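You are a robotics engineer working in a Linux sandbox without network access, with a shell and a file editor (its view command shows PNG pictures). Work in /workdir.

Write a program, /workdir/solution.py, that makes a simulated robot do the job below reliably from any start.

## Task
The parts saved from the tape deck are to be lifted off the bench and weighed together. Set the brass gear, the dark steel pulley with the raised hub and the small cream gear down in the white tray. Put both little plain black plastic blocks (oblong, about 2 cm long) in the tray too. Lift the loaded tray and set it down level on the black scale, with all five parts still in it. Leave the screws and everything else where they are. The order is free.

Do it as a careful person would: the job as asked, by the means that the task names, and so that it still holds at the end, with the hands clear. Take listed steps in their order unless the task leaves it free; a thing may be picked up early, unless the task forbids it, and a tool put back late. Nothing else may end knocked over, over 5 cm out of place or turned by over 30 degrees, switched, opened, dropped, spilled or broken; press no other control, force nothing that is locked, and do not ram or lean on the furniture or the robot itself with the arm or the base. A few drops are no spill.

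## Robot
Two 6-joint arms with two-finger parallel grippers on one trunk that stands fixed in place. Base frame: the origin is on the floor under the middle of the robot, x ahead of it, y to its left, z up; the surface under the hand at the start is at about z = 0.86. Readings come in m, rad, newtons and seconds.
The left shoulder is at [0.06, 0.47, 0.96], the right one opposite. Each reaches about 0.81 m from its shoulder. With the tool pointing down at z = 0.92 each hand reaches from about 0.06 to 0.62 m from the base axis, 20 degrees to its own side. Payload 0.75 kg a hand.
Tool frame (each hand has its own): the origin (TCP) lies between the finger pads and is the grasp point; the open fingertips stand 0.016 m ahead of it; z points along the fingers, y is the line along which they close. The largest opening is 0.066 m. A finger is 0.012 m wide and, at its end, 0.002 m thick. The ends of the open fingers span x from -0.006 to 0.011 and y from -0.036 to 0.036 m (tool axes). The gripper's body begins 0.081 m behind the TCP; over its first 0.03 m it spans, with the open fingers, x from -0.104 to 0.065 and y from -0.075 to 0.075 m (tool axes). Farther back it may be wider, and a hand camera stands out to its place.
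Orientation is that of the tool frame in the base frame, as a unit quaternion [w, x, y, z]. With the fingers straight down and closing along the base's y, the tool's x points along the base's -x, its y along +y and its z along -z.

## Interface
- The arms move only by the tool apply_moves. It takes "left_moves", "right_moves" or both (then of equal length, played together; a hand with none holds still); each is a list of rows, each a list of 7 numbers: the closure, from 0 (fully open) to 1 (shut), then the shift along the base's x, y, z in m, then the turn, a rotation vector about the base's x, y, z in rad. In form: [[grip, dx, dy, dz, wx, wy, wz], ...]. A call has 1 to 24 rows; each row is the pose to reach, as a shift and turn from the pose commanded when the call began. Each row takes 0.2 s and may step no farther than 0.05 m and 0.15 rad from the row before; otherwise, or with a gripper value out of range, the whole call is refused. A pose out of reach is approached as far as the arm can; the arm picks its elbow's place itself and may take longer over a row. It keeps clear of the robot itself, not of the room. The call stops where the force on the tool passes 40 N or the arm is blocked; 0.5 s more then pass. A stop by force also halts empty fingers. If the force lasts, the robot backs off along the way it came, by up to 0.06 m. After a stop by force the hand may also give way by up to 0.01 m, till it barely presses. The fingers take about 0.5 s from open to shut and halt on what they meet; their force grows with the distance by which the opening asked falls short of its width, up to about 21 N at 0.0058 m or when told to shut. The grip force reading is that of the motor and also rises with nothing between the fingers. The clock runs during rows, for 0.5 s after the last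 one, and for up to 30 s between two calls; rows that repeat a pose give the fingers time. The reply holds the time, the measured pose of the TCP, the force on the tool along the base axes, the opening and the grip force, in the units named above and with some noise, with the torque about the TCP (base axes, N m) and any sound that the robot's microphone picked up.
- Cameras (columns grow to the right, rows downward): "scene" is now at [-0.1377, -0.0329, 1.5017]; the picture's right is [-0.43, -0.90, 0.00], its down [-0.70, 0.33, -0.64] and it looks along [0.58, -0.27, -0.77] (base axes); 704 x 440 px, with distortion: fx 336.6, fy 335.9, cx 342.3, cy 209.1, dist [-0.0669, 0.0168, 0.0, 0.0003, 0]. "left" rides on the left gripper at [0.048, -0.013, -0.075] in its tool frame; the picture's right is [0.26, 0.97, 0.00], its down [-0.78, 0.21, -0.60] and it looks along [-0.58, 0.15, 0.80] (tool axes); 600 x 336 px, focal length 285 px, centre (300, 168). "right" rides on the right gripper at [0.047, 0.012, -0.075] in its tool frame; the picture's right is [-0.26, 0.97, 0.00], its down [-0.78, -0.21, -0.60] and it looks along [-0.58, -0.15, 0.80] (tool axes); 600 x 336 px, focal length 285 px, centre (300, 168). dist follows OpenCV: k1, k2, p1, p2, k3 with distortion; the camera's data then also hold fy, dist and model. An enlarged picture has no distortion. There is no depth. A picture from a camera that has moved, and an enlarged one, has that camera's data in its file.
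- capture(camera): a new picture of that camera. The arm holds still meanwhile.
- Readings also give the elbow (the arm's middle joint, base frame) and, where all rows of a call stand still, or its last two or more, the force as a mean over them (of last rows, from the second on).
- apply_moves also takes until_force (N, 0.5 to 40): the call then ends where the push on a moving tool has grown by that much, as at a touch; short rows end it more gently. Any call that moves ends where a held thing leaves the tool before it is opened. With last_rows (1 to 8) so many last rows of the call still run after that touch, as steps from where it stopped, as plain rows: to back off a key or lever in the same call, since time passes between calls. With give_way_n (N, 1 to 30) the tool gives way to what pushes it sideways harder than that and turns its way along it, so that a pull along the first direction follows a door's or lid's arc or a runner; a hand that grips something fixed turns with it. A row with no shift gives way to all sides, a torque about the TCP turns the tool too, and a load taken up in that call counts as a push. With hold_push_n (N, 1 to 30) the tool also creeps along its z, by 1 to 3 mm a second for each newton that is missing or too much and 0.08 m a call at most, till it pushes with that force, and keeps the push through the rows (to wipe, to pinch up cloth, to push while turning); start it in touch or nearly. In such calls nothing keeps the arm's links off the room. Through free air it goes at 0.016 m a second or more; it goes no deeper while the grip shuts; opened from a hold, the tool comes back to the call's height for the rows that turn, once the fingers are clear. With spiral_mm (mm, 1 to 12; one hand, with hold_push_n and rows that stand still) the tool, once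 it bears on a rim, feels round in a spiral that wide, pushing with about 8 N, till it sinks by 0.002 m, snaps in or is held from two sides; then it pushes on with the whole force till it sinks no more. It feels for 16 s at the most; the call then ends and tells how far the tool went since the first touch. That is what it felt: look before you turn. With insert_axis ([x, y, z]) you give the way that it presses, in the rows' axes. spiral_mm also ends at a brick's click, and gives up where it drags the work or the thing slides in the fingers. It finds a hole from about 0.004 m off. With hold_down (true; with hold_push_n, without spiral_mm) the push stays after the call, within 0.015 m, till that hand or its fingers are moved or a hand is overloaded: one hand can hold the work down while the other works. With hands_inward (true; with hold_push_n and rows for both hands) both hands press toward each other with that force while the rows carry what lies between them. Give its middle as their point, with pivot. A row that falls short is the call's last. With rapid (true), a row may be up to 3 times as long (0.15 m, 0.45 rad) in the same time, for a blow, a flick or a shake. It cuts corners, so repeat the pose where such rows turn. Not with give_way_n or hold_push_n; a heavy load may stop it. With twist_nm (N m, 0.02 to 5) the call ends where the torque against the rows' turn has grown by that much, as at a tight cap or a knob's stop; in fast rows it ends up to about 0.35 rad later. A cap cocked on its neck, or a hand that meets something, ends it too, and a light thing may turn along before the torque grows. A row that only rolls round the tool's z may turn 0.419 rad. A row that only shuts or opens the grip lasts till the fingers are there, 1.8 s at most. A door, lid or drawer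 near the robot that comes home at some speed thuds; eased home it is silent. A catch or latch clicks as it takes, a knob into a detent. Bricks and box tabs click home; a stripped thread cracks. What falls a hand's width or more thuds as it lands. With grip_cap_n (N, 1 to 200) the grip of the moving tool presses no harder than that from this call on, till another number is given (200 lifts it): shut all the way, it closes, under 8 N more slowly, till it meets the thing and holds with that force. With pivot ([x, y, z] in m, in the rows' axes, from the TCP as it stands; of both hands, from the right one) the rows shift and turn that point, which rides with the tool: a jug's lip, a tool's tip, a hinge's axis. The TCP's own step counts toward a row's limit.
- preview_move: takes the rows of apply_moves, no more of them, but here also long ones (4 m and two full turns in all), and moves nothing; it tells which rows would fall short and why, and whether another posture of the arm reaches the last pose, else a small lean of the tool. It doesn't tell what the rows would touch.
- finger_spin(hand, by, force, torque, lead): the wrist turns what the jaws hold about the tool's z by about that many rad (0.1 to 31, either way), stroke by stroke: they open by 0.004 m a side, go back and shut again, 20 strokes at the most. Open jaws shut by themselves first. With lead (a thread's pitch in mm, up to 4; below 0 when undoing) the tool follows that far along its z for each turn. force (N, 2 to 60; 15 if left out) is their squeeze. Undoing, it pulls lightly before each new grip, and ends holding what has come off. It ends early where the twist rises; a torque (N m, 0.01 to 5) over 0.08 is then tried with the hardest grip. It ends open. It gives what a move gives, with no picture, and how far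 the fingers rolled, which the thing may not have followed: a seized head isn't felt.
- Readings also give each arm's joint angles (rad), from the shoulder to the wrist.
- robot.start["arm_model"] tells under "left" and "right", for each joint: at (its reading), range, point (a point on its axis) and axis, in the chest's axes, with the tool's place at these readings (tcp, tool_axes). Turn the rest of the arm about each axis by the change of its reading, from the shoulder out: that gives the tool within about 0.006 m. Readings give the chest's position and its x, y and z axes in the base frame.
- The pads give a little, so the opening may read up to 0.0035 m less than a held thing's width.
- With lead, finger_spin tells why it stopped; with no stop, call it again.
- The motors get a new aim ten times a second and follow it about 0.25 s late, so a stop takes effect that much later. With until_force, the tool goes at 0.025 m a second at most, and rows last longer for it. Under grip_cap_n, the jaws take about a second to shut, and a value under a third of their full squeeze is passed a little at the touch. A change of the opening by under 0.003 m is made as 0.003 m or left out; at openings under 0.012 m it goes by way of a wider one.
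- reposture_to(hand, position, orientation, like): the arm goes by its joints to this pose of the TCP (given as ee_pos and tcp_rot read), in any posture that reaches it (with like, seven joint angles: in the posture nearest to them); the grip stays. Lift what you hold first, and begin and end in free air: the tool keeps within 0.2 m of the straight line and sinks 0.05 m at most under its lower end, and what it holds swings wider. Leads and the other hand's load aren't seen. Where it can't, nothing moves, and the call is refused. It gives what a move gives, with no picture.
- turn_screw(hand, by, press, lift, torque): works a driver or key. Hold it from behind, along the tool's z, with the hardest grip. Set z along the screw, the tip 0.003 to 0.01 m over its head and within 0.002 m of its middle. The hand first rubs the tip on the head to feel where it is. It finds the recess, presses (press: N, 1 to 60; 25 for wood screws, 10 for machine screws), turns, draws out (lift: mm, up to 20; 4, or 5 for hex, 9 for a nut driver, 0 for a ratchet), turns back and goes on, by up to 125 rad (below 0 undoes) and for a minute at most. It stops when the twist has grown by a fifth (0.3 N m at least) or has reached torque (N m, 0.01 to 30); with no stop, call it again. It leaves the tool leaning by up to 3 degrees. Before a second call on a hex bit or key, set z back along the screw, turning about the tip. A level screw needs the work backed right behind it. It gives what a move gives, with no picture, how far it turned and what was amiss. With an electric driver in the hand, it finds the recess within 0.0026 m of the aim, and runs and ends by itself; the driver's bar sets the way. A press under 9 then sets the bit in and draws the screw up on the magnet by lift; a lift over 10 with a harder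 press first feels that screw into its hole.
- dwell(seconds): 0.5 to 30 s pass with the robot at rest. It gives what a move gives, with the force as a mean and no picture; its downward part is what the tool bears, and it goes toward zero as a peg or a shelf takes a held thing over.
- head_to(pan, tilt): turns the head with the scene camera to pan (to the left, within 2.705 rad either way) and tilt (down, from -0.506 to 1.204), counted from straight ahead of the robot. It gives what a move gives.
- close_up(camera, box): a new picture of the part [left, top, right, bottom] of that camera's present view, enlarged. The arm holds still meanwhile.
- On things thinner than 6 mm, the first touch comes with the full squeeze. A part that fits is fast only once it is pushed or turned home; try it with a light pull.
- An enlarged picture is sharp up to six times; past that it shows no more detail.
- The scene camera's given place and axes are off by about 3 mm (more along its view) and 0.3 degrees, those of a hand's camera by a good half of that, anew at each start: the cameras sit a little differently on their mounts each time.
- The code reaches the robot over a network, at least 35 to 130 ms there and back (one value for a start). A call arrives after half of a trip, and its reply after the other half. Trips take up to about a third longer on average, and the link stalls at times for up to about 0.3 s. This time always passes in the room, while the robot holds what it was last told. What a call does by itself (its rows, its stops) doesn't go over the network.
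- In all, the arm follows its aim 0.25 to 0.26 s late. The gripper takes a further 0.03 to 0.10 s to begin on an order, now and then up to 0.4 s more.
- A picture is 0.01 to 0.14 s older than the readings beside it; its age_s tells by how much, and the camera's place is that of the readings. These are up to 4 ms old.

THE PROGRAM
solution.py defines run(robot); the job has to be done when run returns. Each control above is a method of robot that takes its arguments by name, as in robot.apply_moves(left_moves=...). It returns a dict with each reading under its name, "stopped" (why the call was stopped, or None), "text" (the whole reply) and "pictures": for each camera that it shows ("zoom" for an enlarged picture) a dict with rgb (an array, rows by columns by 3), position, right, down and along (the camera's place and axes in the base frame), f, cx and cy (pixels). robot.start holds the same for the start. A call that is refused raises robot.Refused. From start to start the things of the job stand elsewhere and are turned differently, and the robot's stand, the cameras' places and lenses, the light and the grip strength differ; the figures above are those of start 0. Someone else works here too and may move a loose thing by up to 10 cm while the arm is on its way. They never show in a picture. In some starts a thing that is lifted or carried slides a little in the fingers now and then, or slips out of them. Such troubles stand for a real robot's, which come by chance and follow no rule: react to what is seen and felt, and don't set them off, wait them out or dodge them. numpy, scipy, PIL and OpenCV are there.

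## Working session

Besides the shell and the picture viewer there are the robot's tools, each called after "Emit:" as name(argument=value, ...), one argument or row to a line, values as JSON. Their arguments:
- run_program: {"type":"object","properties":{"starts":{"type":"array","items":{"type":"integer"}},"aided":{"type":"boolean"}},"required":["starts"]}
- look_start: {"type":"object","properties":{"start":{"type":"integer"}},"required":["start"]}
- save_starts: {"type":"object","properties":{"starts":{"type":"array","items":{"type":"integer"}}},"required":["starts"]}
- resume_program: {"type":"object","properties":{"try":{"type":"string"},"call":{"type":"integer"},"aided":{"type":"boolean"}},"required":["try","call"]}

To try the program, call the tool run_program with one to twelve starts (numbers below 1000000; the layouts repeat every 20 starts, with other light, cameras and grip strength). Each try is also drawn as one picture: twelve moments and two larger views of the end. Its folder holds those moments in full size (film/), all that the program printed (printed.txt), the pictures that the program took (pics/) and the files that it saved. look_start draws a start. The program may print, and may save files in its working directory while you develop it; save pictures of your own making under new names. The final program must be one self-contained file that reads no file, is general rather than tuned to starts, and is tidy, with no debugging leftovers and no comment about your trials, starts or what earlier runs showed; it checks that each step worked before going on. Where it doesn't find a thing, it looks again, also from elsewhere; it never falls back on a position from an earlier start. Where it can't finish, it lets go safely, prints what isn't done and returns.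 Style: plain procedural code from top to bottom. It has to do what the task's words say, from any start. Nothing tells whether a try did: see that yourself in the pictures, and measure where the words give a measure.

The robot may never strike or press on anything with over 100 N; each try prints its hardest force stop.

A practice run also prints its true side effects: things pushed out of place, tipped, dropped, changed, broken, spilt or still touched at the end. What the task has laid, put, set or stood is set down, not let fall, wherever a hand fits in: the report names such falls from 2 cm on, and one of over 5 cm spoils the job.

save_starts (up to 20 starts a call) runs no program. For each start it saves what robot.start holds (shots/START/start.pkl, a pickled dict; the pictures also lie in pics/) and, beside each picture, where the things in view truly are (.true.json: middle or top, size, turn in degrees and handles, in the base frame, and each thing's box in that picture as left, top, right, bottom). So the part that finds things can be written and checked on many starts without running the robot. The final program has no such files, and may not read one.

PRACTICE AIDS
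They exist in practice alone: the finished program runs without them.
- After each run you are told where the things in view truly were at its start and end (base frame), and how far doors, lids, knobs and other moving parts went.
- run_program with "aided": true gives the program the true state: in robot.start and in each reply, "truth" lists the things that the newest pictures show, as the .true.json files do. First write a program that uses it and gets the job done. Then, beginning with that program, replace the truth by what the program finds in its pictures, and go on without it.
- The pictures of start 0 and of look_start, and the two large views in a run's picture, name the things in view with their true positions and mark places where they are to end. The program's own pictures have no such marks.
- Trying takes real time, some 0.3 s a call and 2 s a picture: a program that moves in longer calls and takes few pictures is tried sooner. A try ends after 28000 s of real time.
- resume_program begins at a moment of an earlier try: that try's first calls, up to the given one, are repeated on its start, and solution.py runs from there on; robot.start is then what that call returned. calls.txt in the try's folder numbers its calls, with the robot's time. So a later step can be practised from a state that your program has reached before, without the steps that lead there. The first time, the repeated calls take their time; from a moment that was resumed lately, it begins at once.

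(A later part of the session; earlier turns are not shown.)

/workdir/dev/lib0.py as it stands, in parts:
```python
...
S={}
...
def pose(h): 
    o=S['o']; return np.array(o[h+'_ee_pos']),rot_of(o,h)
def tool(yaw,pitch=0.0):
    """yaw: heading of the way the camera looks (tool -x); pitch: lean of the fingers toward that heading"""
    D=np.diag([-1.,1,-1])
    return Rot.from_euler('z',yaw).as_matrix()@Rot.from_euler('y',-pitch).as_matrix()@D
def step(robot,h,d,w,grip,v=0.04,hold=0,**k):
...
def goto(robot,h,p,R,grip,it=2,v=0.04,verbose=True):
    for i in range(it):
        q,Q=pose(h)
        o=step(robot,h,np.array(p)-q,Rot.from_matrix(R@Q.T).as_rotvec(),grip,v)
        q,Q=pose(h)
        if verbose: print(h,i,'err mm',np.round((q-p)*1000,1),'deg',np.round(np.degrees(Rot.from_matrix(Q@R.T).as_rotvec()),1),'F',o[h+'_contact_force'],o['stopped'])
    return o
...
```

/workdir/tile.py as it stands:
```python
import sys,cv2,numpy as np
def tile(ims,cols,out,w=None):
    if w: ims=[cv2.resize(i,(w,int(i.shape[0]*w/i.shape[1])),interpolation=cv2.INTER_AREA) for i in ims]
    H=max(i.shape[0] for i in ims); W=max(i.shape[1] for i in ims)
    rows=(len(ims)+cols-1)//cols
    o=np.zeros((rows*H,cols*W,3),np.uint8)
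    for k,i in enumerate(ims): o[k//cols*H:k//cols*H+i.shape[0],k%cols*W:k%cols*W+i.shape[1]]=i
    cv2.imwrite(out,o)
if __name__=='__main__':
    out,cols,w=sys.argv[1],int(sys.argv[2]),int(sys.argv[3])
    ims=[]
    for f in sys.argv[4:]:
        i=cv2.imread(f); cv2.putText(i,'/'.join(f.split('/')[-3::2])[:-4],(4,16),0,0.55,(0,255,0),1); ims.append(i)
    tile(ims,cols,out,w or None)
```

View /tmp/t.png

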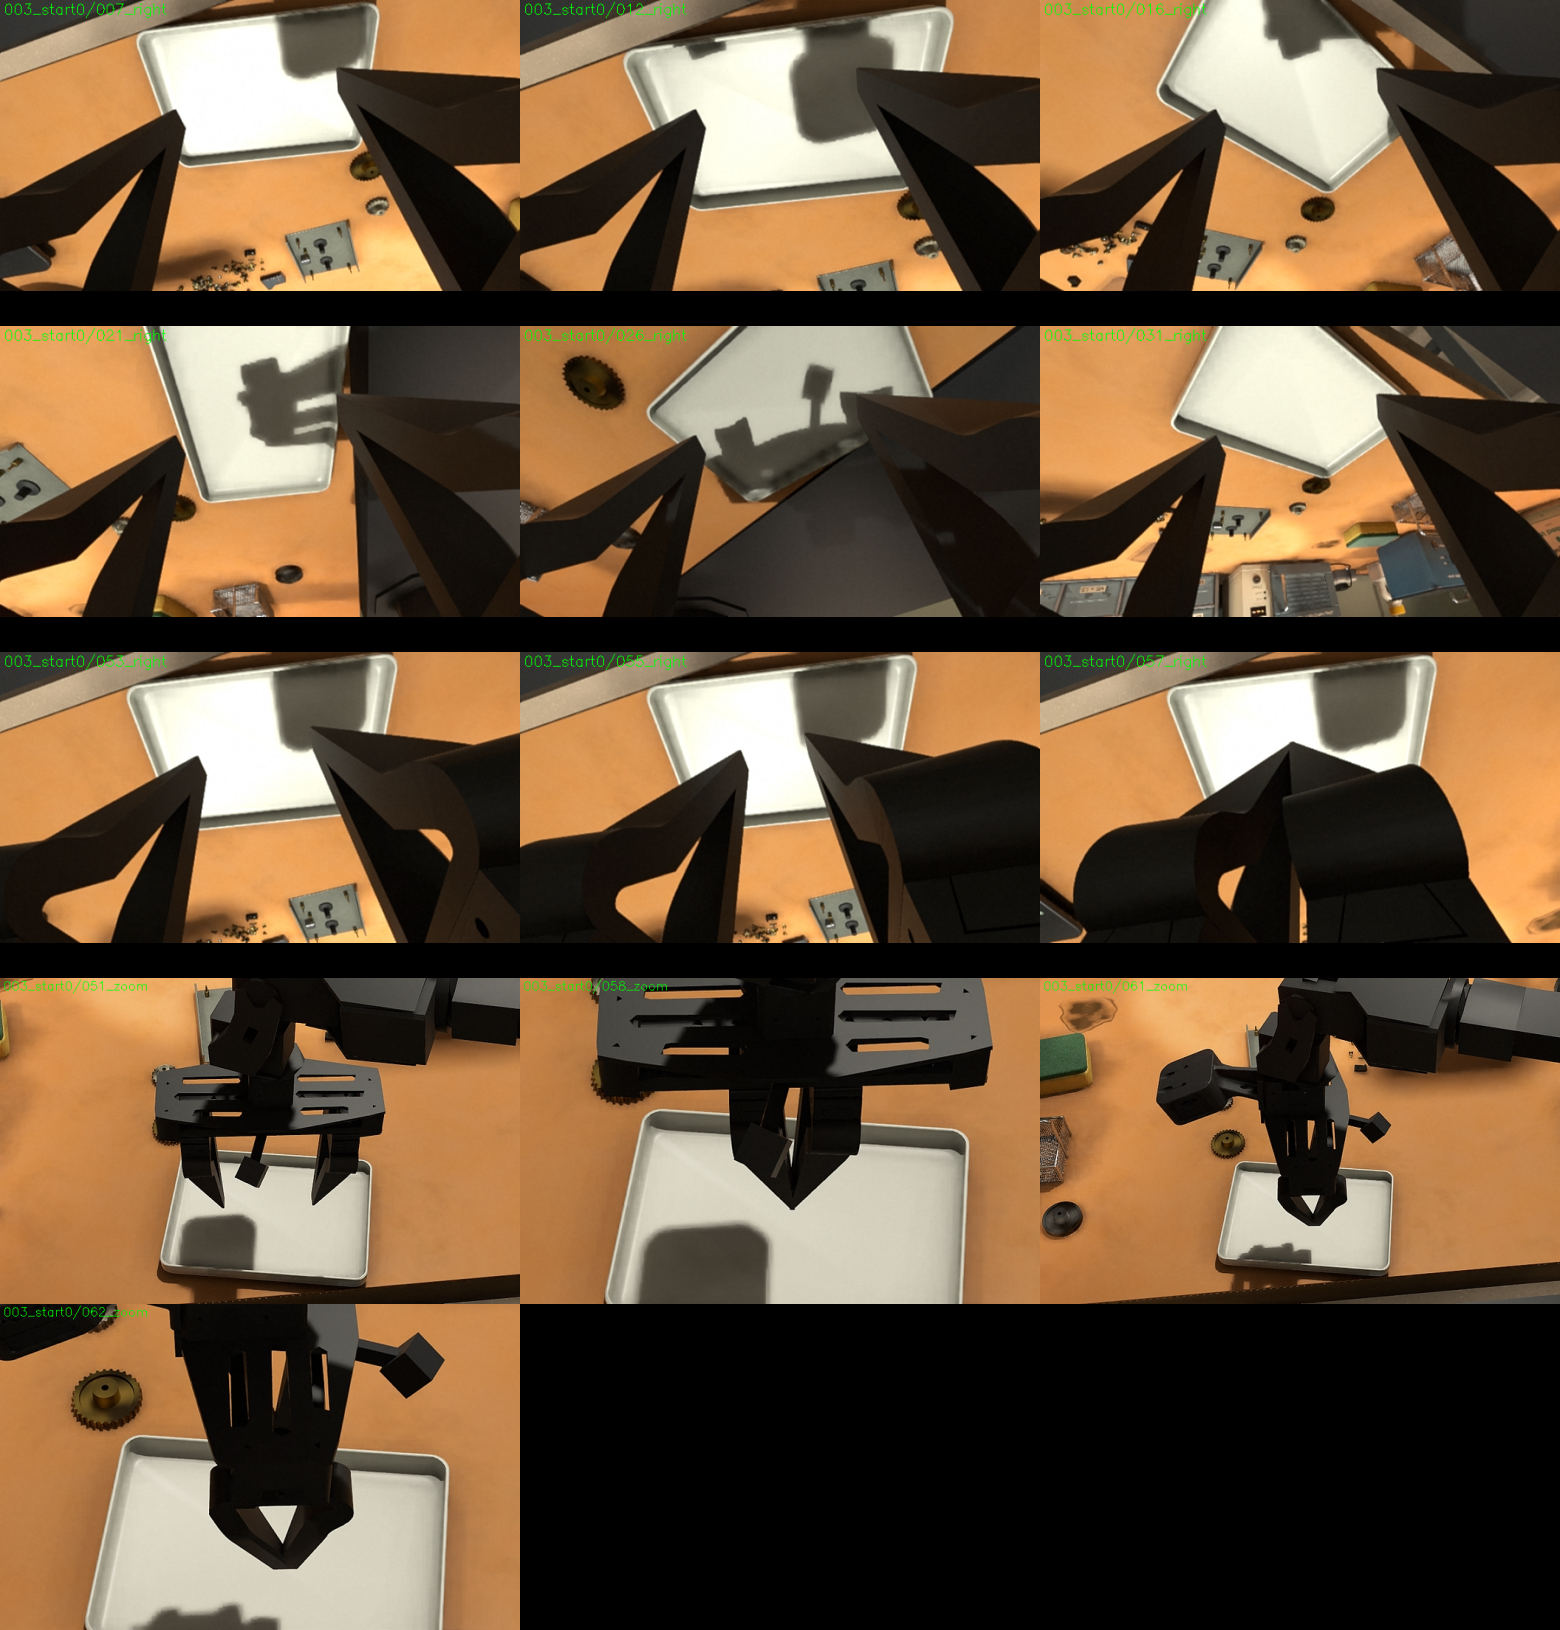

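```bash
cd /workdir; cat > dev/an.py <<'E'
import numpy as np, cv2, pickle, sys
from scipy.spatial.transform import Rotation as Rot
from scipy.optimize import least_squares, minimize
from scipy import ndimage as ndi
sys.path.insert(0,'/workdir')
from tile import tile
def axes(p): return np.array([p['right'],p['down'],p['along']]).T
def proj(p,P,C=None,A=None):
    C=p['position'] if C is None else C; A=axes(p) if A is None else A
    d=(np.asarray(P)-C)@A
    return np.stack([p['cx']+p['f']*d[...,0]/d[...,2],p['cy']+p['f']*d[...,1]/d[...,2]],-1)
def rrect(a,b,r,step=0.002):
    pts=[];nrm=[]
    for k,(sx,sy) in enumerate([(1,1),(-1,1),(-1,-1),(1,-1)]):
        for t in np.linspace(k*np.pi/2,(k+1)*np.pi/2,8):
            pts.append([sx*(a-r)+r*np.cos(t),sy*(b-r)+r*np.sin(t)])
    pts=np.array(pts+[pts[0]]); s=np.r_[0,np.cumsum(np.linalg.norm(np.diff(pts,axis=0),axis=1))]
    q=np.arange(0,s[-1],step); return np.stack([np.interp(q,s,pts[:,0]),np.interp(q,s,pts[:,1])],1)
def place(xy,c,yaw,z):
    R=np.array([[np.cos(yaw),-np.sin(yaw)],[np.sin(yaw),np.cos(yaw)]])
    return np.c_[xy@R.T+np.array(c)[:2],np.full(len(xy),z)]
def rot_of(o,h):
    w,x,y,z=o[h+'_tcp_rot']; return Rot.from_quat([x,y,z,w]).as_matrix()
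E
cat > /tmp/b.py <<'E'
import sys; sys.path.insert(0,'/workdir/dev')
from an import *
ims=[]
for run in ['003_start0','003_start21','003_start42']:
    D=pickle.load(open(f'/workdir/runs/{run}/log.pkl','rb'))
    t=[t for t in D['truth'] if t['name']=='drip tray' and 'centre' in t][0]
    rim=place(rrect(0.084,0.059,0.009),t['centre'],np.radians(t['yaw']),0.876)
    print(run)
    for e in D['log'][:10]:
        p=e['pic']; h=e['h']; tcp=np.array(e['o'][h+'_ee_pos']); Rt=rot_of(e['o'],h)
        g=np.log(p['rgb'][:,:,2].astype(np.float32)+20)
        ridge=cv2.morphologyEx(g,cv2.MORPH_TOPHAT,cv2.getStructuringElement(cv2.MORPH_ELLIPSE,(11,11)))
        ridge=np.minimum(ridge,0.35)*(p['rgb'][:,:,2]>50)
        def cam(x):
            E=Rot.from_rotvec(x[3:]*0.01).as_matrix()
            return tcp+x[:3]*0.001+E@(p['position']-tcp),E@axes(p)
        best=None
        rng=np.random.default_rng(0)
        bl={s:ndi.gaussian_filter(ridge,s) for s in (8,4,2,1)}
        for tr in range(8):
            x=rng.normal(size=6)*3*(tr>0)
            for s in (8,4,2,1):
                def f(x):
                    uv=proj(p,rim,*cam(x)); return -ndi.map_coordinates(bl[s],[uv[:,1],uv[:,0]],order=1).mean()+ (s>1)*2e-5*(x**2).sum()
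                r=minimize(f,x,method='BFGS',options=dict(gtol=1e-6)); x=r.x
            if best is None or r.fun<best.fun: best=r
        x=best.x
        print('  %-14s'%e['tag'],'dp',np.round(x[:3],1),'drot',np.round(np.degrees(x[3:]*0.01),1),'tool: dp',np.round(Rt.T@x[:3],1),'drot',np.round(np.degrees(Rt.T@x[3:]*0.01),1),round(best.fun,3), np.round(e['o'][h+'_joint angles'],2)[[0,1,3,4,5,6]])
        im=p['rgb'][:,:,::-1].copy()
        for uv in proj(p,rim): cv2.circle(im,tuple(np.int32(uv)),1,(255,0,0),-1)
        for uv in proj(p,rim,*cam(x)): cv2.circle(im,tuple(np.int32(uv)),1,(0,0,255),-1)
        ims.append(im)
tile(ims[:3]+ims[10:13]+ims[20:23],3,'/tmp/t.png',440)
E
python3 /tmp/b.py
```

```text
003_start0
  0 0 0.98       dp [4.  2.3 0.8] drot [-0.5  2.5  3.4] tool: dp [-4.1  2.3 -0.8] drot [ 0.5  2.5 -3.4] -0.065 [1.19 0.48 1.16 0.   1.5  1.18]
  0 0 0.93       dp [-5.  -0.5 -2.7] drot [-0.9 -0.7 -0.4] tool: dp [ 5.  -0.5  2.7] drot [ 0.9 -0.7  0.4] -0.072 [1.19 0.5  1.3  0.   1.35 1.19]
  0.8 0 0.96     dp [-3.  -0.4 -0.5] drot [1.1 0.4 0.6] tool: dp [2.4 1.9 0.5] drot [-1.  -0.5 -0.6] -0.063 [1.15 0.42 1.31 0.   1.41 0.35]
  1.6 0 0.96     dp [-7.  -0.7 -3.7] drot [-1.3 -0.9 -0.5] tool: dp [0.5 7.  3.7] drot [0.9 1.3 0.5] -0.047 [ 1.1   0.42  1.3   0.    1.41 -0.49]
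  2.6 0 0.96     dp [-1.6 -0.3  1.9] drot [ 2.1 -1.7  2.1] tool: dp [-1.2  1.1 -1.9] drot [ 2.7  0.5 -2.1] -0.044 [ 1.08  0.52  1.15 -0.    1.47 -1.54]
  0.8 0.4 0.96   dp [-3.  -0.6 -0.5] drot [0.9 0.4 0.6] tool: dp [ 2.5  1.7 -0.6] drot [-1.1 -0.4 -0.2] -0.072 [ 1.27  0.09  1.86 -0.24  0.85  0.6 ]
  0 0 0.96       dp [4.  2.3 0.8] drot [-0.5  2.5  3.4] tool: dp [-4.   2.4 -0.8] drot [ 0.6  2.5 -3.4] -0.061 [1.19 0.48 1.22 0.01 1.44 1.19]
  -0.8 0 0.96    dp [-1.6 -0.1 -0.3] drot [0.6 0.3 0.3] tool: dp [ 1.1 -1.3  0.3] drot [-0.2  0.7 -0.3] -0.078 [1.19 0.58 1.06 0.   1.51 1.99]
  -1.6 0 0.96    dp [-1.  -0.1  0.8] drot [ 0.6  0.3 -0.1] tool: dp [-0.1 -1.  -0.8] drot [0.3 0.6 0.1] -0.058 [1.16 0.65 0.93 0.   1.56 2.75]
  0 0 0.96       dp [4.  2.3 0.8] drot [-0.5  2.5  3.4] tool: dp [-4.1  2.3 -0.8] drot [ 0.5  2.5 -3.4] -0.063 [1.19 0.48 1.23 0.   1.43 1.18]
003_start21
  0 0 0.98       dp [-4.1 -0.4 -2.2] drot [-0.7 -0.5 -0.3] tool: dp [ 4.1 -0.4  2.2] drot [ 0.7 -0.6  0.3] -0.032 [ 1.05  0.34  1.39 -0.    1.42  1.05]
  0 0 0.93       dp [-7.  -0.7 -3.7] drot [-1.3 -0.9 -0.5] tool: dp [ 7.  -0.7  3.7] drot [ 1.3 -0.9  0.5] -0.033 [ 1.05  0.38  1.5  -0.    1.27  1.06]
  0.8 0 0.96     dp [-0.3 -0.8  0.1] drot [-0.6  0.3 -0.2] tool: dp [ 0.8 -0.3 -0.1] drot [0.2 0.6 0.2] -0.056 [1.   0.3  1.49 0.   1.34 0.2 ]
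  1.6 0 0.96     dp [ 3.9  2.4 -2.6] drot [-2.4 -1.3 -0.2] tool: dp [-2.2 -4.   2.6] drot [1.2 2.5 0.1] -0.072 [ 0.96  0.32  1.47 -0.    1.34 -0.65]
  2.6 0 0.96     dp [ 2.6  0.3 -2.1] drot [-1.5 -0.8  0.4] tool: dp [ 2.1 -1.6  2.1] drot [-0.9  1.4 -0.4] -0.151 [ 0.93  0.41  1.33  0.    1.4  -1.68]
  0.8 0.4 0.96   dp [ 3.7  2.8 -1.3] drot [-1.6 -0.9  0.1] tool: dp [-3.7 -0.7  3. ] drot [ 1.6  0.5 -0.7] -0.069 [ 1.08 -0.04  2.02 -0.16  0.78  0.37]
  0 0 0.96       dp [-4.7 -0.4 -2.5] drot [-0.8 -0.6 -0.4] tool: dp [ 4.7 -0.4  2.5] drot [ 0.8 -0.6  0.4] -0.027 [1.05 0.35 1.43 0.   1.37 1.05]
  -0.8 0 0.96    dp [-5.5 -0.5 -2.9] drot [-1.  -0.7 -0.4] tool: dp [ 3.4 -4.3  2.9] drot [ 0.2 -1.2  0.4] -0.026 [1.06 0.44 1.3  0.   1.42 1.86]
  -1.6 0 0.96    dp [ 3.8  2.2 -2. ] drot [-2.4 -1.3  0.1] tool: dp [2.4 3.7 2. ] drot [-1.4 -2.3 -0.1] -0.073 [1.02 0.5  1.19 0.   1.46 2.63]
  0 0 0.96       dp [-4.1 -0.4 -2.2] drot [-0.7 -0.5 -0.3] tool: dp [ 4.1 -0.4  2.2] drot [ 0.7 -0.5  0.3] -0.03 [ 1.05  0.35  1.43 -0.    1.36  1.05]
003_start42
  0 0 0.98       dp [-2.3 -0.5 -0.4] drot [0.7 0.3 0.5] tool: dp [ 2.3 -0.5  0.4] drot [-0.7  0.3 -0.5] -0.056 [ 1.11  0.2   1.58 -0.    1.36  1.11]
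  0 0 0.93       dp [ 0.  0. -0.] drot [0.  0.1 0. ] tool: dp [-0.  0.  0.] drot [-0.   0.1  0. ] -0.042 [1.1  0.25 1.69 0.   1.2  1.1 ]
  0.8 0 0.96     dp [-0. -0. -0.] drot [ 0.  -0.1 -0.1] tool: dp [0. 0. 0.] drot [ 0.1 -0.1  0.1] -0.053 [1.06 0.17 1.7  0.   1.28 0.25]
  1.6 0 0.96     dp [-0. -0. -0.] drot [0. 0. 0.] tool: dp [0. 0. 0.] drot [-0. -0. -0.] -0.061 [ 1.    0.18  1.67 -0.    1.28 -0.6 ]
  2.6 0 0.96     dp [ 1.   2.4 -0.3] drot [ 1.8 -0.9  0.5] tool: dp [-0.4 -2.6  0.3] drot [ 2.  -0.2 -0.5] -0.05 [ 0.97  0.27  1.55 -0.    1.32 -1.64]
  0.8 0.4 0.96   dp [-0. -0. -0.] drot [0. 0. 0.] tool: dp [ 0.  0. -0.] drot [-0. -0. -0.] -0.051 [ 1.17 -0.16  2.15 -0.2   0.79  0.49]
  0 0 0.96       dp [-1.3 -0.3 -0.2] drot [0.4 0.2 0.3] tool: dp [ 1.3 -0.3  0.2] drot [-0.4  0.2 -0.3] -0.055 [1.1  0.22 1.62 0.   1.31 1.11]
  -0.8 0 0.96    dp [-7.  -0.7 -3.7] drot [-1.3 -0.6 -0.5] tool: dp [ 4.4 -5.5  3.7] drot [ 0.4 -1.4  0.5] -0.069 [ 1.11  0.29  1.52 -0.    1.33  1.92]
  -1.6 0 0.96    dp [-3.3 -0.6 -0.5] drot [0.9 0.4 0.6] tool: dp [-0.7 -3.3  0.5] drot [ 0.4  0.9 -0.6] -0.051 [1.07 0.35 1.43 0.   1.37 2.67]
  0 0 0.96       dp [-1.1 -0.2 -0.2] drot [0.3 0.1 0.2] tool: dp [ 1.1 -0.2  0.2] drot [-0.3  0.1 -0.2] -0.055 [1.1  0.21 1.63 0.   1.3  1.1 ]
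```

View /tmp/t.png

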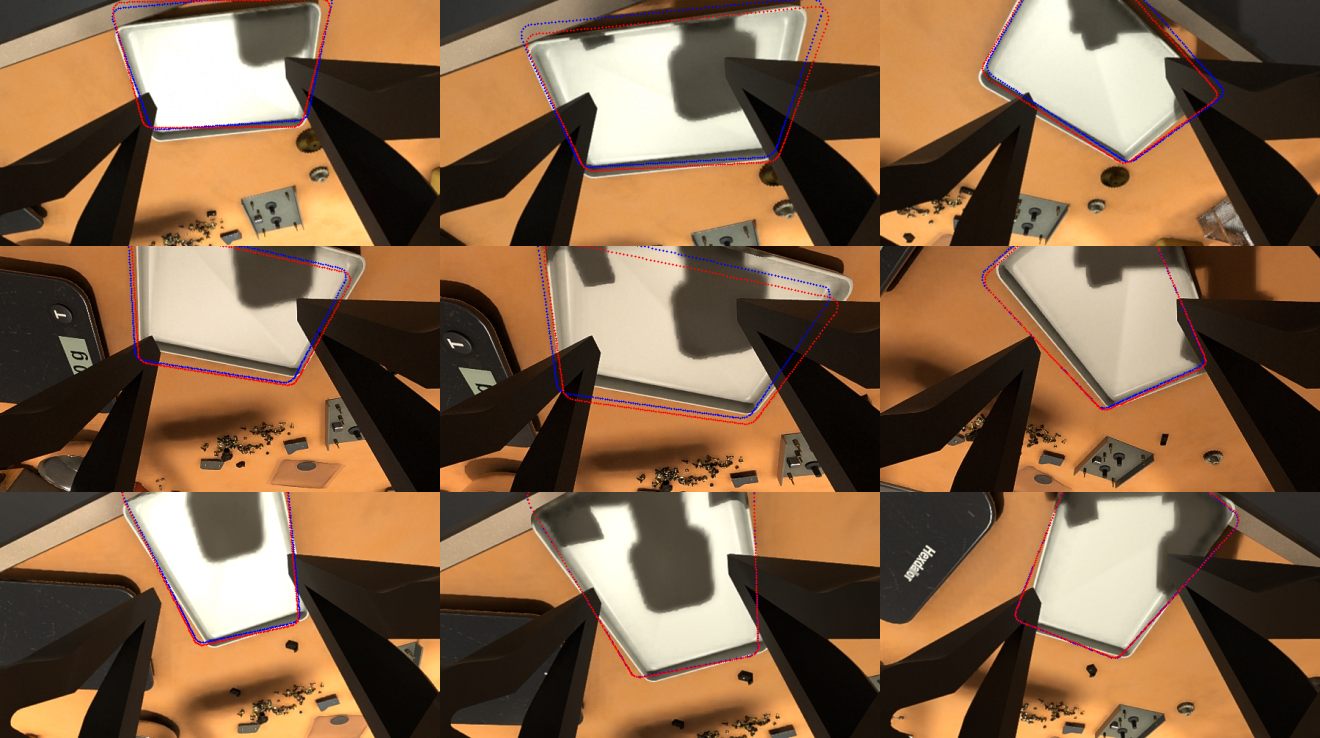

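```bash
cd /workdir; cat > /tmp/b.py <<'E'
import sys; sys.path.insert(0,'/workdir/dev')
from an import *
ims=[]
np.set_printoptions(suppress=True,linewidth=200)
for run in ['003_start0','003_start21','003_start42']:
    D=pickle.load(open(f'/workdir/runs/{run}/log.pkl','rb'))
    t=[t for t in D['truth'] if t['name']=='drip tray' and 'centre' in t][0]
    rim=place(rrect(0.084,0.059,0.009),t['centre'],np.radians(t['yaw']),0.876)
    out=place(rrect(0.085,0.06,0.010),t['centre'],np.radians(t['yaw']),0.876)
    print(run)
    for e in D['log'][:10]:
        p=e['pic']; h=e['h']; tcp=np.array(e['o'][h+'_ee_pos']); Rt=rot_of(e['o'],h)
        rgb=p['rgb'].astype(float)
        white=((rgb[...,2]+3)/(rgb[...,0]+3)>0.68)&(rgb.max(2)>55)
        bench=((rgb[...,2]+3)/(rgb[...,0]+3)<0.6)&(rgb.max(2)>60)
        sc=white*1.0-bench*1.0
        def cam(x):
            E=Rot.from_rotvec(x[3:]*0.01).as_matrix()
            return tcp+x[:3]*0.001+E@(p['position']-tcp),E@axes(p)
        x=np.zeros(6)
        sc=ndi.gaussian_filter(sc,0.8)
        for rad in (35,25,15,8,4,4):
            C,A=cam(x)
            tang=np.roll(out,-1,0)-np.roll(out,1,0); n3=np.c_[tang[:,1],-tang[:,0],0*tang[:,0]]
            P=out.copy(); front=((C-out)*n3).sum(1)>0; P[front,2]=0.861
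            uv=proj(p,P,C,A); tt=proj(p,P+tang*0.1,C,A)-uv; nn=np.c_[tt[:,1],-tt[:,0]]; nn/=np.linalg.norm(nn,axis=1)[:,None]
            sg=np.sign(((proj(p,P+n3*0.1,C,A)-uv)*nn).sum(1)); nn*=sg[:,None]
            s=np.arange(-rad,rad+.1,0.25)
            q=uv[:,None]+s[None,:,None]*nn[:,None]
            f=lambda o: ndi.map_coordinates(sc,[q[...,1]+o*nn[:,None,1],q[...,0]+o*nn[:,None,0]],order=1)
            g=f(-1)-f(1); k=g.argmax(1); ok=(g.max(1)>1.2)&~front
            tg=uv+s[k][:,None]*nn
            r=least_squares(lambda x:np.r_[((proj(p,P[ok],*cam(x))-tg[ok])*nn[ok]).sum(1),x*0.05],x,loss='soft_l1',f_scale=1 if rad>8 else 0.5); x=r.x
        print('  %-14s'%e['tag'],'dp',np.round(x[:3],1),'drot',np.round(np.degrees(x[3:]*0.01),1),'tool: dp',np.round(Rt.T@x[:3],1),'drot',np.round(np.degrees(Rt.T@x[3:]*0.01),1),ok.sum(),round(np.median(abs(r.fun)),2))
        im=p['rgb'][:,:,::-1].copy()
        for uv in proj(p,rim): cv2.circle(im,tuple(np.int32(uv)),1,(255,0,0),-1)
        for uv in proj(p,rim,*cam(x)): cv2.circle(im,tuple(np.int32(uv)),1,(0,0,255),-1)
        ims.append(im)
tile(ims[:3]+ims[10:13]+ims[20:23],3,'/tmp/t.png',440)
E
python3 /tmp/b.py
```

```text
003_start0
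  0 0 0.98       dp [-4.4  0.8  4.7] drot [ 2.4  3.2 -1.6] tool: dp [ 4.4  0.8 -4.8] drot [-2.5  3.2  1.6] 146 0.23
  0 0 0.93       dp [-4.5  1.3  4.6] drot [ 2.3  3.  -2.1] tool: dp [ 4.5  1.2 -4.6] drot [-2.3  3.   2.1] 126 0.24
  0.8 0 0.96     dp [-5.2  1.2  4.7] drot [ 2.5  3.1 -2. ] tool: dp [ 2.8  4.5 -4.7] drot [-3.9  0.4  2. ] 149 0.23
  1.6 0 0.96     dp [-5.1  0.9  4.6] drot [ 2.3  2.9 -1.9] tool: dp [-1.1  5.  -4.6] drot [-2.8 -2.3  1.9] 158 0.23
  2.6 0 0.96     dp [-3.4  2.6  6. ] drot [ 1.5  3.2 -2. ] tool: dp [-4.2 -0.5 -6. ] drot [-0.4 -3.5  2. ] 68 0.24
  0.8 0.4 0.96   dp [-3.2 -3.5  2.2] drot [ 2.7  3.3 -1.9] tool: dp [ 3.5 -0.2 -3.8] drot [-3.2  0.4  3.4] 113 0.02
  0 0 0.96       dp [-4.5  1.2  4.9] drot [ 2.3  3.2 -1.8] tool: dp [ 4.6  1.2 -4.8] drot [-2.4  3.2  1.8] 137 0.24
  -0.8 0 0.96    dp [-5.1  0.6  4.5] drot [ 2.4  2.7 -1.5] tool: dp [ 4.  -3.2 -4.5] drot [0.2 3.7 1.5] 131 0.01
  -1.6 0 0.96    dp [-4.2 -0.9  4.7] drot [ 2.8  2.7 -1.2] tool: dp [-0.9 -4.2 -4.7] drot [2.7 2.7 1.2] 121 0.24
  0 0 0.96       dp [-4.5  1.   4.9] drot [ 2.4  3.3 -1.8] tool: dp [ 4.4  1.1 -4.9] drot [-2.4  3.3  1.9] 139 0.25
003_start21
  0 0 0.98       dp [ 6.1 -6.5 -0.6] drot [-2.1 -1.4  1.2] tool: dp [-6.1 -6.5  0.6] drot [ 2.1 -1.4 -1.2] 148 0.2
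  0 0 0.93       dp [ 6.  -6.2 -0.6] drot [-1.9 -1.2  1.8] tool: dp [-6.1 -6.2  0.7] drot [ 1.9 -1.3 -1.8] 130 0.23
  0.8 0 0.96     dp [ 7.4 -3.8 -0.8] drot [-2.3 -1.3  1.4] tool: dp [-2.4 -7.9  0.8] drot [ 2.5  0.8 -1.4] 145 0.02
  1.6 0 0.96     dp [ 7.  -0.6 -0.5] drot [-2.  -1.2  1.5] tool: dp [ 0.9 -6.9  0.6] drot [ 1.2  2.  -1.5] 161 0.22
  2.6 0 0.96     dp [ 2.1 -4.  -2.5] drot [ 0.1 -1.9  1.6] tool: dp [3.8 2.4 2.5] drot [ 1.1  1.5 -1.6] 80 0.12
  0.8 0.4 0.96   dp [6.2 0.5 1.2] drot [-2.7 -1.5  1.2] tool: dp [-4.8 -4.1  0.8] drot [ 2.2  0.9 -2.2] 136 0.01
  0 0 0.96       dp [ 6.1 -6.3 -0.4] drot [-2.1 -1.3  1.4] tool: dp [-6.1 -6.3  0.4] drot [ 2.1 -1.3 -1.4] 142 0.18
  -0.8 0 0.96    dp [ 2.2 -6.6 -0.5] drot [-2.1 -1.4  1.2] tool: dp [-6.3 -3.   0.5] drot [ 0.5 -2.5 -1.2] 131 0.02
  -1.6 0 0.96    dp [ 2.3 -2.4  1.4] drot [-2.2  0.   0.9] tool: dp [-2.3  2.4 -1.3] drot [-0.1 -2.2 -0.9] 116 0.18
  0 0 0.96       dp [ 6.4 -6.8 -0.6] drot [-2.  -1.3  1.4] tool: dp [-6.4 -6.8  0.6] drot [ 2.  -1.3 -1.4] 142 0.17
003_start42
  0 0 0.98       dp [-4.6  0.8  1.8] drot [ 0.9  0.4 -6.1] tool: dp [ 4.6  0.8 -1.8] drot [-0.9  0.4  6.1] 166 0.01
  0 0 0.93       dp [-2.7  1.6  2. ] drot [ 0.5  1.  -6.6] tool: dp [ 2.7  1.6 -2. ] drot [-0.5  1.   6.6] 145 0.05
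  0.8 0 0.96     dp [-0.7 -1.5  2.8] drot [ 1.   1.5 -6. ] tool: dp [ 1.6 -0.5 -2.8] drot [-1.8  0.3  6. ] 135 0.24
  1.6 0 0.96     dp [-0.5 -2.9  1.7] drot [ 1.3  0.7 -5.9] tool: dp [ 2.9  0.6 -1.7] drot [-0.7 -1.3  5.9] 113 0.01
  2.6 0 0.96     dp [ 1.4 -0.1  2.9] drot [ 0.4  0.7 -6.3] tool: dp [ 1.3 -0.7 -2.9] drot [-0.1 -0.8  6.3] 103 0.21
  0.8 0.4 0.96   dp [-1.8 -1.  -0.3] drot [ 2.6  2.3 -5.4] tool: dp [ 1.9  0.6 -0.5] drot [-1.  -0.2  6.3] 121 0.01
  0 0 0.96       dp [-4.5  1.1  1.9] drot [ 0.8  0.4 -6.1] tool: dp [ 4.5  1.  -1.8] drot [-0.8  0.4  6.1] 163 0.03
  -0.8 0 0.96    dp [-3.   2.4  2.7] drot [ 0.9  0.8 -5.9] tool: dp [ 3.7 -0.5 -2.7] drot [-0.1  1.2  5.9] 99 0.24
  -1.6 0 0.96    dp [-0.7  0.1 -0.4] drot [ 1.6  0.2 -5.9] tool: dp [ 0.1 -0.7  0.4] drot [0.2 1.6 5.8] 82 0.19
  0 0 0.96       dp [-4.4  1.   2.1] drot [ 0.7  0.5 -6.1] tool: dp [ 4.4  1.1 -2.1] drot [-0.7  0.4  6.1] 163 0.02
```

View /tmp/t.png

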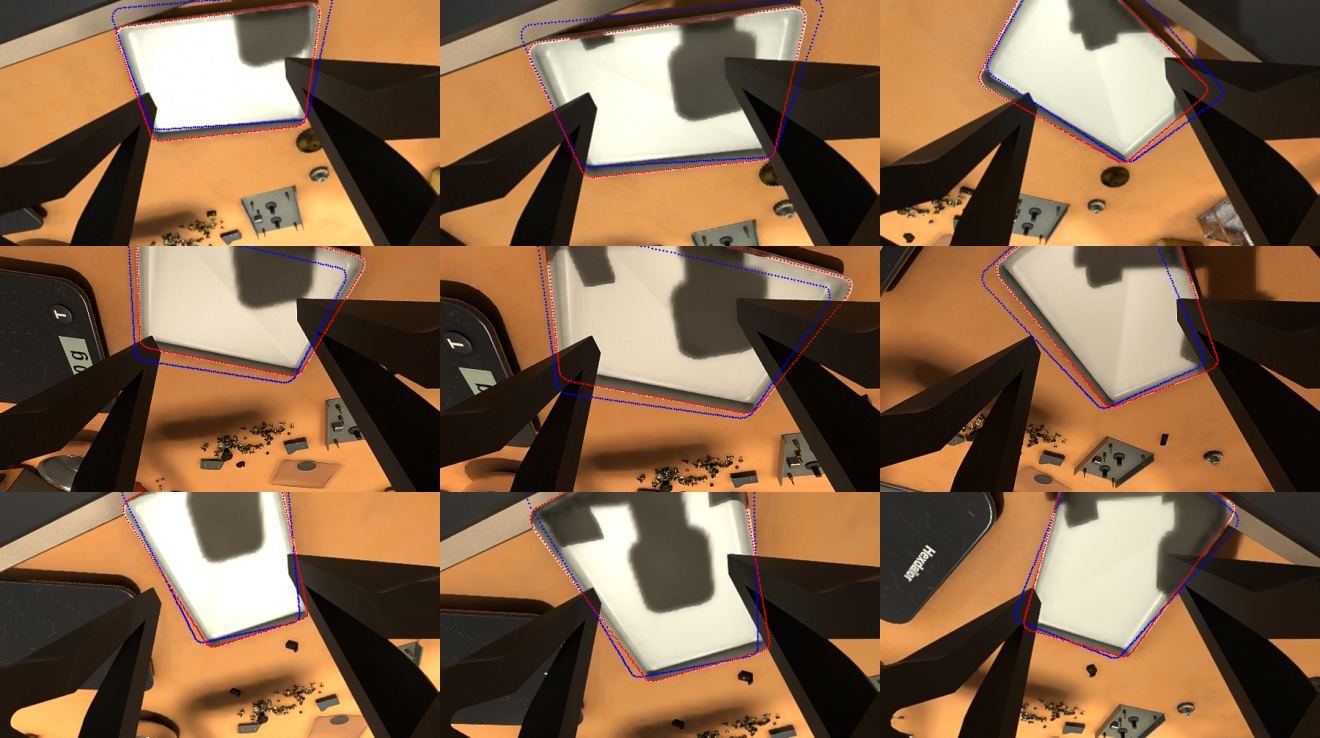

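```bash
cd /workdir; cat > dev/e2.py <<'E'
def run(robot):
    S['o']=robot.start
    f=open('out.txt','w')
    goto(robot,'left',[0.25,0.48,1.1],tool(0),0,1,verbose=False)
    h='right'; g=0.4
    cum=np.zeros(3)
    def rep(tag,o,p0):
        q,Q=pose(h); print(tag,'cmd',np.round(cum*1000,1),'got',np.round((q-p0)*1000,1),'rot',np.round(np.degrees(Rot.from_matrix(Q@R.T).as_rotvec()),1),'F',o[h+'_contact_force'],'t',o['t'],o['stopped'],file=f)
    for p in ([0.40,-0.22,0.91],):
        R=tool(0.3)
        goto(robot,h,[p[0],p[1],1.0],R,g,1,verbose=False)
        goto(robot,h,p,R,g,3,verbose=False)
        p0=pose(h)[0]
        for d,n in [((0,0,-2),4),((0,0,2),8),((0,0,-2),6),((2,0,0),4),((-2,0,0),6),((0,2,0),4),((0,-2,0),5),((0,0,0),3)]:
            for i in range(n):
                d_=np.array(d)*1e-3; cum+=d_
                o=step(robot,h,d_,np.zeros(3),g); rep('s',o,p0)
        goto(robot,h,[p[0],p[1],0.895],R,g,2,verbose=False)
        p0=np.array([p[0],p[1],0.876]); cum=pose(h)[0]-p0
        for i in range(14):
            d_=np.array([0,0,-0.0025]); cum+=d_
            o=step(robot,h,d_,np.zeros(3),g); rep('down',o,p0)
        for i in range(9):
            d_=np.array([0,0,0.003]); cum+=d_
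            o=step(robot,h,d_,np.zeros(3),g); rep('up',o,p0)
        for uf in (2,4,8):
            goto(robot,h,[p[0],p[1],0.93],R,g,1,verbose=False)
            goto(robot,h,[p[0],p[1],0.90],R,g,2,verbose=False)
            cum=pose(h)[0]-p0
            o=step(robot,h,np.array([0,0,-0.045]),np.zeros(3),g,v=0.003,until_force=uf); rep(f'uf{uf}',o,p0)
            if uf==4: print(o['text'],file=f)
            o=step(robot,h,np.zeros(3),np.zeros(3),g); rep('hold',o,p0)
        goto(robot,h,[p[0],p[1],0.93],R,g,1,verbose=False)
E
cat dev/lib0.py dev/e2.py > solution.py
```

```text
(no output)
```

Emit:
run_program(
  starts=[0],
)

```text
start 0: the program ran to its end; ended at 81 s after 86 calls; force stops 0; side effects: none; picture: runs/004_start0/film.png
truly, at the start (base frame, m): brass gear middle [0.381, 0.067, 0.866], turned -96.0 degrees; drip tray top [0.272, -0.016, 0.863], turned 80.0 degrees; drive pulley middle [0.297, 0.238, 0.867], turned -94.0 degrees; nylon pinion middle [0.445, 0.074, 0.866], turned -12.0 degrees; catch block middle [0.633, -0.152, 0.864], turned 29.0 degrees; drip tray middle [0.272, -0.016, 0.868], turned 80.0 degrees; catch block middle [0.482, -0.095, 0.864], turned -100.0 degrees; parts scale middle [0.324, -0.436, 0.869], turned 176.0 degrees; parts scale tare button middle [0.274, -0.347, 0.879], slid to -0.0 (shut 0.0, open 0.002); 3.5 x 10 mm tapping screw middle [0.517, -0.129, 0.862], turned 167.0 degrees; 2.5 x 6 mm flange screw middle [0.515, -0.11, 0.863], turned -97.0 degrees; wire basket middle [0.38, 0.3, 0.894], turned -90.0 degrees; 4.5 x 6 mm washer screw middle [0.547, -0.167, 0.866], turned -127.0 degrees; 3.5 x 4 mm flange screw middle [0.548, -0.153, 0.864], turned -90.0 degrees; 5 x 6 mm washer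 screw middle [0.553, -0.158, 0.865], turned -167.0 degrees; 4 x 8 mm tapping screw middle [0.556, -0.145, 0.862], turned 127.0 degrees
truly, at the end (base frame, m): brass gear middle [0.381, 0.067, 0.866], turned -96.0 degrees; drip tray top [0.272, -0.016, 0.863], turned 80.0 degrees; drive pulley middle [0.297, 0.238, 0.867], turned -94.0 degrees; nylon pinion middle [0.445, 0.074, 0.866], turned -12.0 degrees; catch block middle [0.633, -0.152, 0.864], turned 29.0 degrees; drip tray middle [0.272, -0.016, 0.868], turned 80.0 degrees; catch block middle [0.482, -0.095, 0.864], turned -100.0 degrees; parts scale middle [0.324, -0.436, 0.869], turned 176.0 degrees; 3 x 8 mm tapping screw middle [0.502, -0.155, 0.862], turned -12.0 degrees; 3 x 8 mm tapping screw middle [0.517, -0.184, 0.862], turned 15.0 degrees; push rivet middle [0.524, -0.194, 0.863], turned -37.0 degrees; 2.5 x 4 mm tapping screw middle [0.524, -0.19, 0.863], turned -90.0 degrees; 3 x 8 mm flange screw middle [0.524, -0.182, 0.863], turned 158.0 degrees; 3 x 4 mm tapping screw middle [0.522, -0.171, 0.863], turned -90.0 degrees; 2.5 x 4 mm tapping screw middle [0.529, -0.194, 0.863], turned -91.0 degrees; 2.5 x 4 mm tapping screw middle [0.531, -0.199, 0.863], turned -90.0 degrees
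truly, parts that move: parts scale tare button slides from 0 (shut) to 2 (open) mm: -0 at the start, -0 to -0 on the way, -0 at the end; joint yoke turns from -40 (shut) to 40 (open) degrees: 2.2 at the start, 2.2 to 2.2 on the way, 2.2 at the end
```

```bash
cd /workdir; cat runs/004_start0/out.txt | grep -v '^left\|^chest\|^head'
```

```text
s cmd [ 0.  0. -2.] got [-0.5 -0.3 -1.3] rot [-0.5  0.5  0.2] F [-8.5, -7.6, 0.1] t 7.8 None
s cmd [ 0.  0. -4.] got [-0.1  0.  -1.5] rot [-0.5  0.5  0.2] F [-2.6, -2.1, 4.7] t 8.6 None
s cmd [ 0.  0. -6.] got [ 0.2  0.5 -1.4] rot [-0.4  0.3  0.2] F [-1.2, -1.4, 4.4] t 9.5 None
s cmd [ 0.  0. -8.] got [ 1.2  1.  -2.7] rot [-0.4  0.1  0.2] F [2.5, 0.8, 5.3] t 10.3 None
s cmd [ 0.  0. -6.] got [ 1.2  1.1 -2.8] rot [-0.4  0.1  0.2] F [0.1, -1.7, 3.1] t 11.2 None
s cmd [ 0.  0. -4.] got [ 0.8  0.8 -2.8] rot [-0.4  0.2  0.2] F [-3.1, -2.8, 0.9] t 12.0 None
s cmd [ 0.  0. -2.] got [ 0.3  0.6 -2.7] rot [-0.5  0.4  0.2] F [-5.5, -4.7, -1.0] t 12.8 None
s cmd [0. 0. 0.] got [-0.9 -0.1 -2.8] rot [-0.8  0.7  0.2] F [-8.9, -6.7, -3.1] t 13.7 None
s cmd [0. 0. 2.] got [-1.6 -0.5 -2.2] rot [-0.9  0.9  0.2] F [-9.8, -7.2, -4.5] t 14.5 None
s cmd [0. 0. 4.] got [-1.9 -0.8 -1.4] rot [-1.1  1.   0.2] F [-7.7, -6.4, -5.6] t 15.3 None
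s cmd [0. 0. 6.] got [-1.6 -0.4  0. ] rot [-1.1  1.1  0.2] F [-7.9, -6.0, -5.0] t 16.2 None
s cmd [0. 0. 8.] got [-1.4 -0.3  1.1] rot [-1.1  1.2  0.2] F [-7.3, -5.7, -6.5] t 17.0 None
s cmd [0. 0. 6.] got [-1.4 -0.4  1.1] rot [-1.1  1.2  0.2] F [-0.3, -0.6, -1.4] t 17.8 None
s cmd [0. 0. 4.] got [-0.8  0.   1.3] rot [-1.   1.   0.2] F [-1.3, -1.8, 0.4] t 18.7 None
s cmd [0. 0. 2.] got [0.5 1.2 1.3] rot [-0.7  0.7  0.2] F [4.0, 3.8, 2.3] t 19.5 None
s cmd [0. 0. 0.] got [1.2 1.5 1.1] rot [-0.5  0.5  0.2] F [7.0, 4.1, 4.0] t 20.4 None
s cmd [ 0.  0. -2.] got [1.9 2.1 1.2] rot [-0.4  0.3  0.2] F [4.7, 3.5, 5.4] t 21.2 None
s cmd [ 0.  0. -4.] got [ 1.2  1.5 -0.6] rot [-0.4  0.3  0.2] F [4.5, 4.1, 5.2] t 22.0 None
s cmd [ 2.  0. -4.] got [ 1.1  1.4 -1.1] rot [-0.5  0.3  0.2] F [-6.2, -3.2, 2.4] t 22.9 None
s cmd [ 4.  0. -4.] got [ 1.5  0.2 -3.8] rot [-0.7  0.6  0.2] F [-13.3, -8.4, -2.2] t 23.7 None
s cmd [ 6.  0. -4.] got [ 3.2  1.5 -3.9] rot [-0.6  0.6  0.1] F [-13.9, -8.9, -2.4] t 24.5 None
s cmd [ 8.  0. -4.] got [ 5.3  1.1 -3.5] rot [-0.5  0.5  0.1] F [-14.1, -10.1, -1.9] t 25.4 None
s cmd [ 6.  0. -4.] got [ 6.3  1.4 -3.6] rot [-0.5  0.5  0.1] F [-2.1, -0.4, 2.7] t 26.2 None
s cmd [ 4.  0. -4.] got [ 5.9  1.4 -3.9] rot [-0.6  0.6  0.2] F [7.6, 4.5, 3.5] t 27.0 None
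s cmd [ 2.  0. -4.] got [ 3.6  1.3 -5.6] rot [-0.8  0.8  0.2] F [9.2, 6.0, 2.9] t 27.9 None
s cmd [ 0.  0. -4.] got [ 1.7  0.4 -7.7] rot [-1.   1.   0.2] F [11.0, 7.1, 2.0] t 28.7 None
s cmd [-2.  0. -4.] got [-0.9  0.2 -9.6] rot [-1.2  1.3  0.2] F [12.3, 8.3, 0.5] t 29.5 None
s cmd [-4.  0. -4.] got [ -2.5   0.1 -11.3] rot [-1.3  1.4  0.2] F [13.1, 8.8, 0.3] t 30.4 None
s cmd [-4.  2. -4.] got [ -3.8   1.5 -11.5] rot [-1.3  1.4  0.2] F [6.1, 2.6, -2.2] t 31.2 None
s cmd [-4.  4. -4.] got [ -5.    3.1 -11.5] rot [-1.3  1.4  0.2] F [4.2, 2.4, -3.6] t 32.1 None
s cmd [-4.  6. -4.] got [ -5.7   4.6 -11.4] rot [-1.3  1.4  0.2] F [-2.9, -3.1, -5.2] t 32.9 None
s cmd [-4.  8. -4.] got [ -6.    6.4 -10.6] rot [-1.2  1.3  0.2] F [-6.7, -6.1, -5.3] t 33.7 None
s cmd [-4.  6. -4.] got [ -6.3   6.7 -10.6] rot [-1.2  1.3  0.2] F [-3.0, -1.6, -4.3] t 34.6 None
s cmd [-4.  4. -4.] got [ -6.1   6.5 -10.6] rot [-1.2  1.3  0.1] F [5.4, 4.5, -1.9] t 35.4 None
s cmd [-4.  2. -4.] got [ -4.7   4.6 -10.7] rot [-1.2  1.3  0.1] F [9.8, 8.5, -0.7] t 36.2 None
s cmd [-4.  0. -4.] got [ -4.3   2.6 -11.6] rot [-1.3  1.5  0.2] F [13.4, 10.8, 0.2] t 37.1 None
s cmd [-4. -2. -4.] got [ -4.8   0.3 -12.6] rot [-1.4  1.6  0.2] F [14.4, 10.8, -0.7] t 37.9 None
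s cmd [-4. -2. -4.] got [ -4.9   0.2 -12.6] rot [-1.4  1.6  0.2] F [13.9, 10.7, -1.2] t 38.8 None
s cmd [-4. -2. -4.] got [ -4.9   0.2 -12.6] rot [-1.4  1.6  0.2] F [14.1, 11.5, -1.3] t 39.6 None
s cmd [-4. -2. -4.] got [ -4.9   0.2 -12.6] rot [-1.4  1.6  0.2] F [13.6, 10.6, -1.6] t 40.4 None
down cmd [ 0.2 -1.2 16.1] got [ 0.6  0.1 18.7] rot [ 0.1 -0.2  0.1] F [10.4, 8.9, -1.3] t 43.0 None
down cmd [ 0.2 -1.2 13.6] got [ 0.2  0.5 16.9] rot [ 0.5 -0.4 -0.1] F [12.2, 10.2, 0.3] t 43.8 None
down cmd [ 0.2 -1.2 11.1] got [ 0.7  0.6 16. ] rot [ 0.7 -0.6 -0.1] F [7.5, 6.6, 1.4] t 44.6 None
down cmd [ 0.2 -1.2  8.6] got [ 0.8  0.4 14.1] rot [ 0.9 -0.8 -0.1] F [10.9, 7.1, 1.1] t 45.5 None
down cmd [ 0.2 -1.2  6.1] got [ 1.2  0.7 13.4] rot [ 1.  -1.  -0.1] F [8.1, 6.1, 3.1] t 46.3 None
down cmd [ 0.2 -1.2  3.6] got [ 1.8  1.  13.1] rot [ 1.1 -1.2 -0.1] F [6.8, 4.9, 5.2] t 47.1 None
down cmd [ 0.2 -1.2  1.1] got [ 2.4  1.7 13.5] rot [ 1.3 -1.4 -0.1] F [3.7, 3.6, 4.9] t 48.0 None
down cmd [ 0.2 -1.2 -1.4] got [ 2.4  2.  12.3] rot [ 1.5 -1.6 -0.1] F [3.6, 3.1, 5.9] t 48.8 None
down cmd [ 0.2 -1.2 -3.9] got [ 2.4  1.8 10.4] rot [ 1.5 -1.6 -0.1] F [3.3, 3.5, 6.1] t 49.6 None
down cmd [ 0.2 -1.2 -6.4] got [2.2 1.6 7.7] rot [ 1.5 -1.6 -0.1] F [3.3, 3.7, 6.1] t 50.5 None
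down cmd [ 0.2 -1.2 -8.9] got [2.1 1.5 5.4] rot [ 1.5 -1.6 -0.1] F [3.6, 2.6, 6.3] t 51.4 None
down cmd [  0.2  -1.2 -11.4] got [2.2 1.5 3. ] rot [ 1.5 -1.7  0.1] F [2.3, 3.6, 6.1] t 52.2 None
down cmd [  0.2  -1.2 -13.9] got [1.9 1.1 0.3] rot [ 1.5 -1.7 -0.1] F [3.5, 2.5, 5.5] t 53.0 None
down cmd [  0.2  -1.2 -16.4] got [2.  1.1 0.1] rot [ 1.5 -1.7 -0.1] F [-1.2, -0.2, 9.7] t 53.9 None
up cmd [  0.2  -1.2 -13.4] got [2.  1.1 0.1] rot [ 1.5 -1.7 -0.1] F [-0.6, -1.2, 6.8] t 54.7 None
up cmd [  0.2  -1.2 -10.4] got [1.9 1.  0. ] rot [ 1.5 -1.7  0.1] F [-3.1, -2.4, 0.9] t 55.5 None
up cmd [ 0.2 -1.2 -7.4] got [ 0.1 -0.2 -0.1] rot [ 1.1 -1.2  0.1] F [-3.5, -3.4, -0.9] t 56.4 None
up cmd [ 0.2 -1.2 -4.4] got [-0.9 -1.1 -0.3] rot [ 0.8 -0.9  0.2] F [-4.3, -2.9, -3.9] t 57.2 None
up cmd [ 0.2 -1.2 -1.4] got [-2.  -1.6  0.4] rot [ 0.5 -0.5  0.1] F [-7.5, -5.1, -6.5] t 58.0 None
up cmd [ 0.2 -1.2  1.6] got [-2.6 -2.2  1.4] rot [ 0.4 -0.2  0.1] F [-5.5, -3.5, -7.2] t 58.9 None
up cmd [ 0.2 -1.2  4.6] got [-3.1 -2.5  2.3] rot [0.2 0.  0.1] F [-3.7, -2.4, -8.3] t 59.7 None
up cmd [ 0.2 -1.2  7.6] got [-3.5 -2.8  3.5] rot [0.1 0.2 0.2] F [-2.4, -1.0, -9.1] t 60.6 None
up cmd [ 0.2 -1.2 10.6] got [-3.  -2.2  6.2] rot [0.1 0.2 0.2] F [-2.2, -1.1, -8.3] t 61.4 None
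uf2 cmd [ 1.1 -0.2 24.3] got [ 1.3  0.4 -0.8] rot [-0.2 -0.  -0.1] F [4.6, 2.8, 2.4] t 66.8 stopped in row 10 (right hand): the force on the tool changed by as much as was asked; the commanded pose now lies on the row's line, as far along as the tool got
hold cmd [ 1.1 -0.2 24.3] got [-0.2 -0.3 -0.6] rot [-0.4  0.4  0.1] F [-0.5, -0.1, -1.1] t 67.6 None
uf4 cmd [-0.3  0.8 30.4] got [-1.   0.1 23.8] rot [ 0.6 -0.6 -0.1] F [-0.5, 0.9, -3.0] t 72.2 stopped in row 5 (right hand): the force on the tool changed by as much as was asked; the commanded pose now lies on the row's line, as far along as the tool got
t: 72.2
right_ee_pos: [0.399, -0.2199, 0.8998]
right_tcp_rot: [0.006, -0.149, 0.989, 0.004]
right_contact_force: [-0.5, 0.9, -3.0]
right_moment: [0.27, -0.37, -0.02]
right_finger_gap: 0.0401
right_gripper_force: 0.0
right_joint angles: [0.635, 0.307, 0.0, 1.707, 0.002, 1.115, 0.335]
right_elbow: [0.179, -0.3831, 1.2278]
right joints allow a turn about the tool's z of: [2.618, -3.316]
stopped in row 5 (right hand): the force on the tool changed by as much as was asked; the commanded pose now lies on the row's line, as far along as the tool got
hold cmd [-0.3  0.8 30.4] got [-2.4 -0.9 23.8] rot [ 0.2 -0.1 -0.1] F [-2.1, -0.8, -3.8] t 73.0 None
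uf8 cmd [ 1.5 -0.7 32. ] got [-0.1 -0.3 -0.4] rot [ 0.2 -0.7  0.1] F [-6.4, -3.6, -2.9] t 78.9 stopped in row 14 (right hand): the force on the tool changed by as much as was asked; the commanded pose now lies on the row's line, as far along as the tool got
hold cmd [ 1.5 -0.7 32. ] got [-1.  -1.8 -0.3] rot [-0.2 -0.5  0.1] F [-7.4, -6.6, -2.7] t 79.7 None
```

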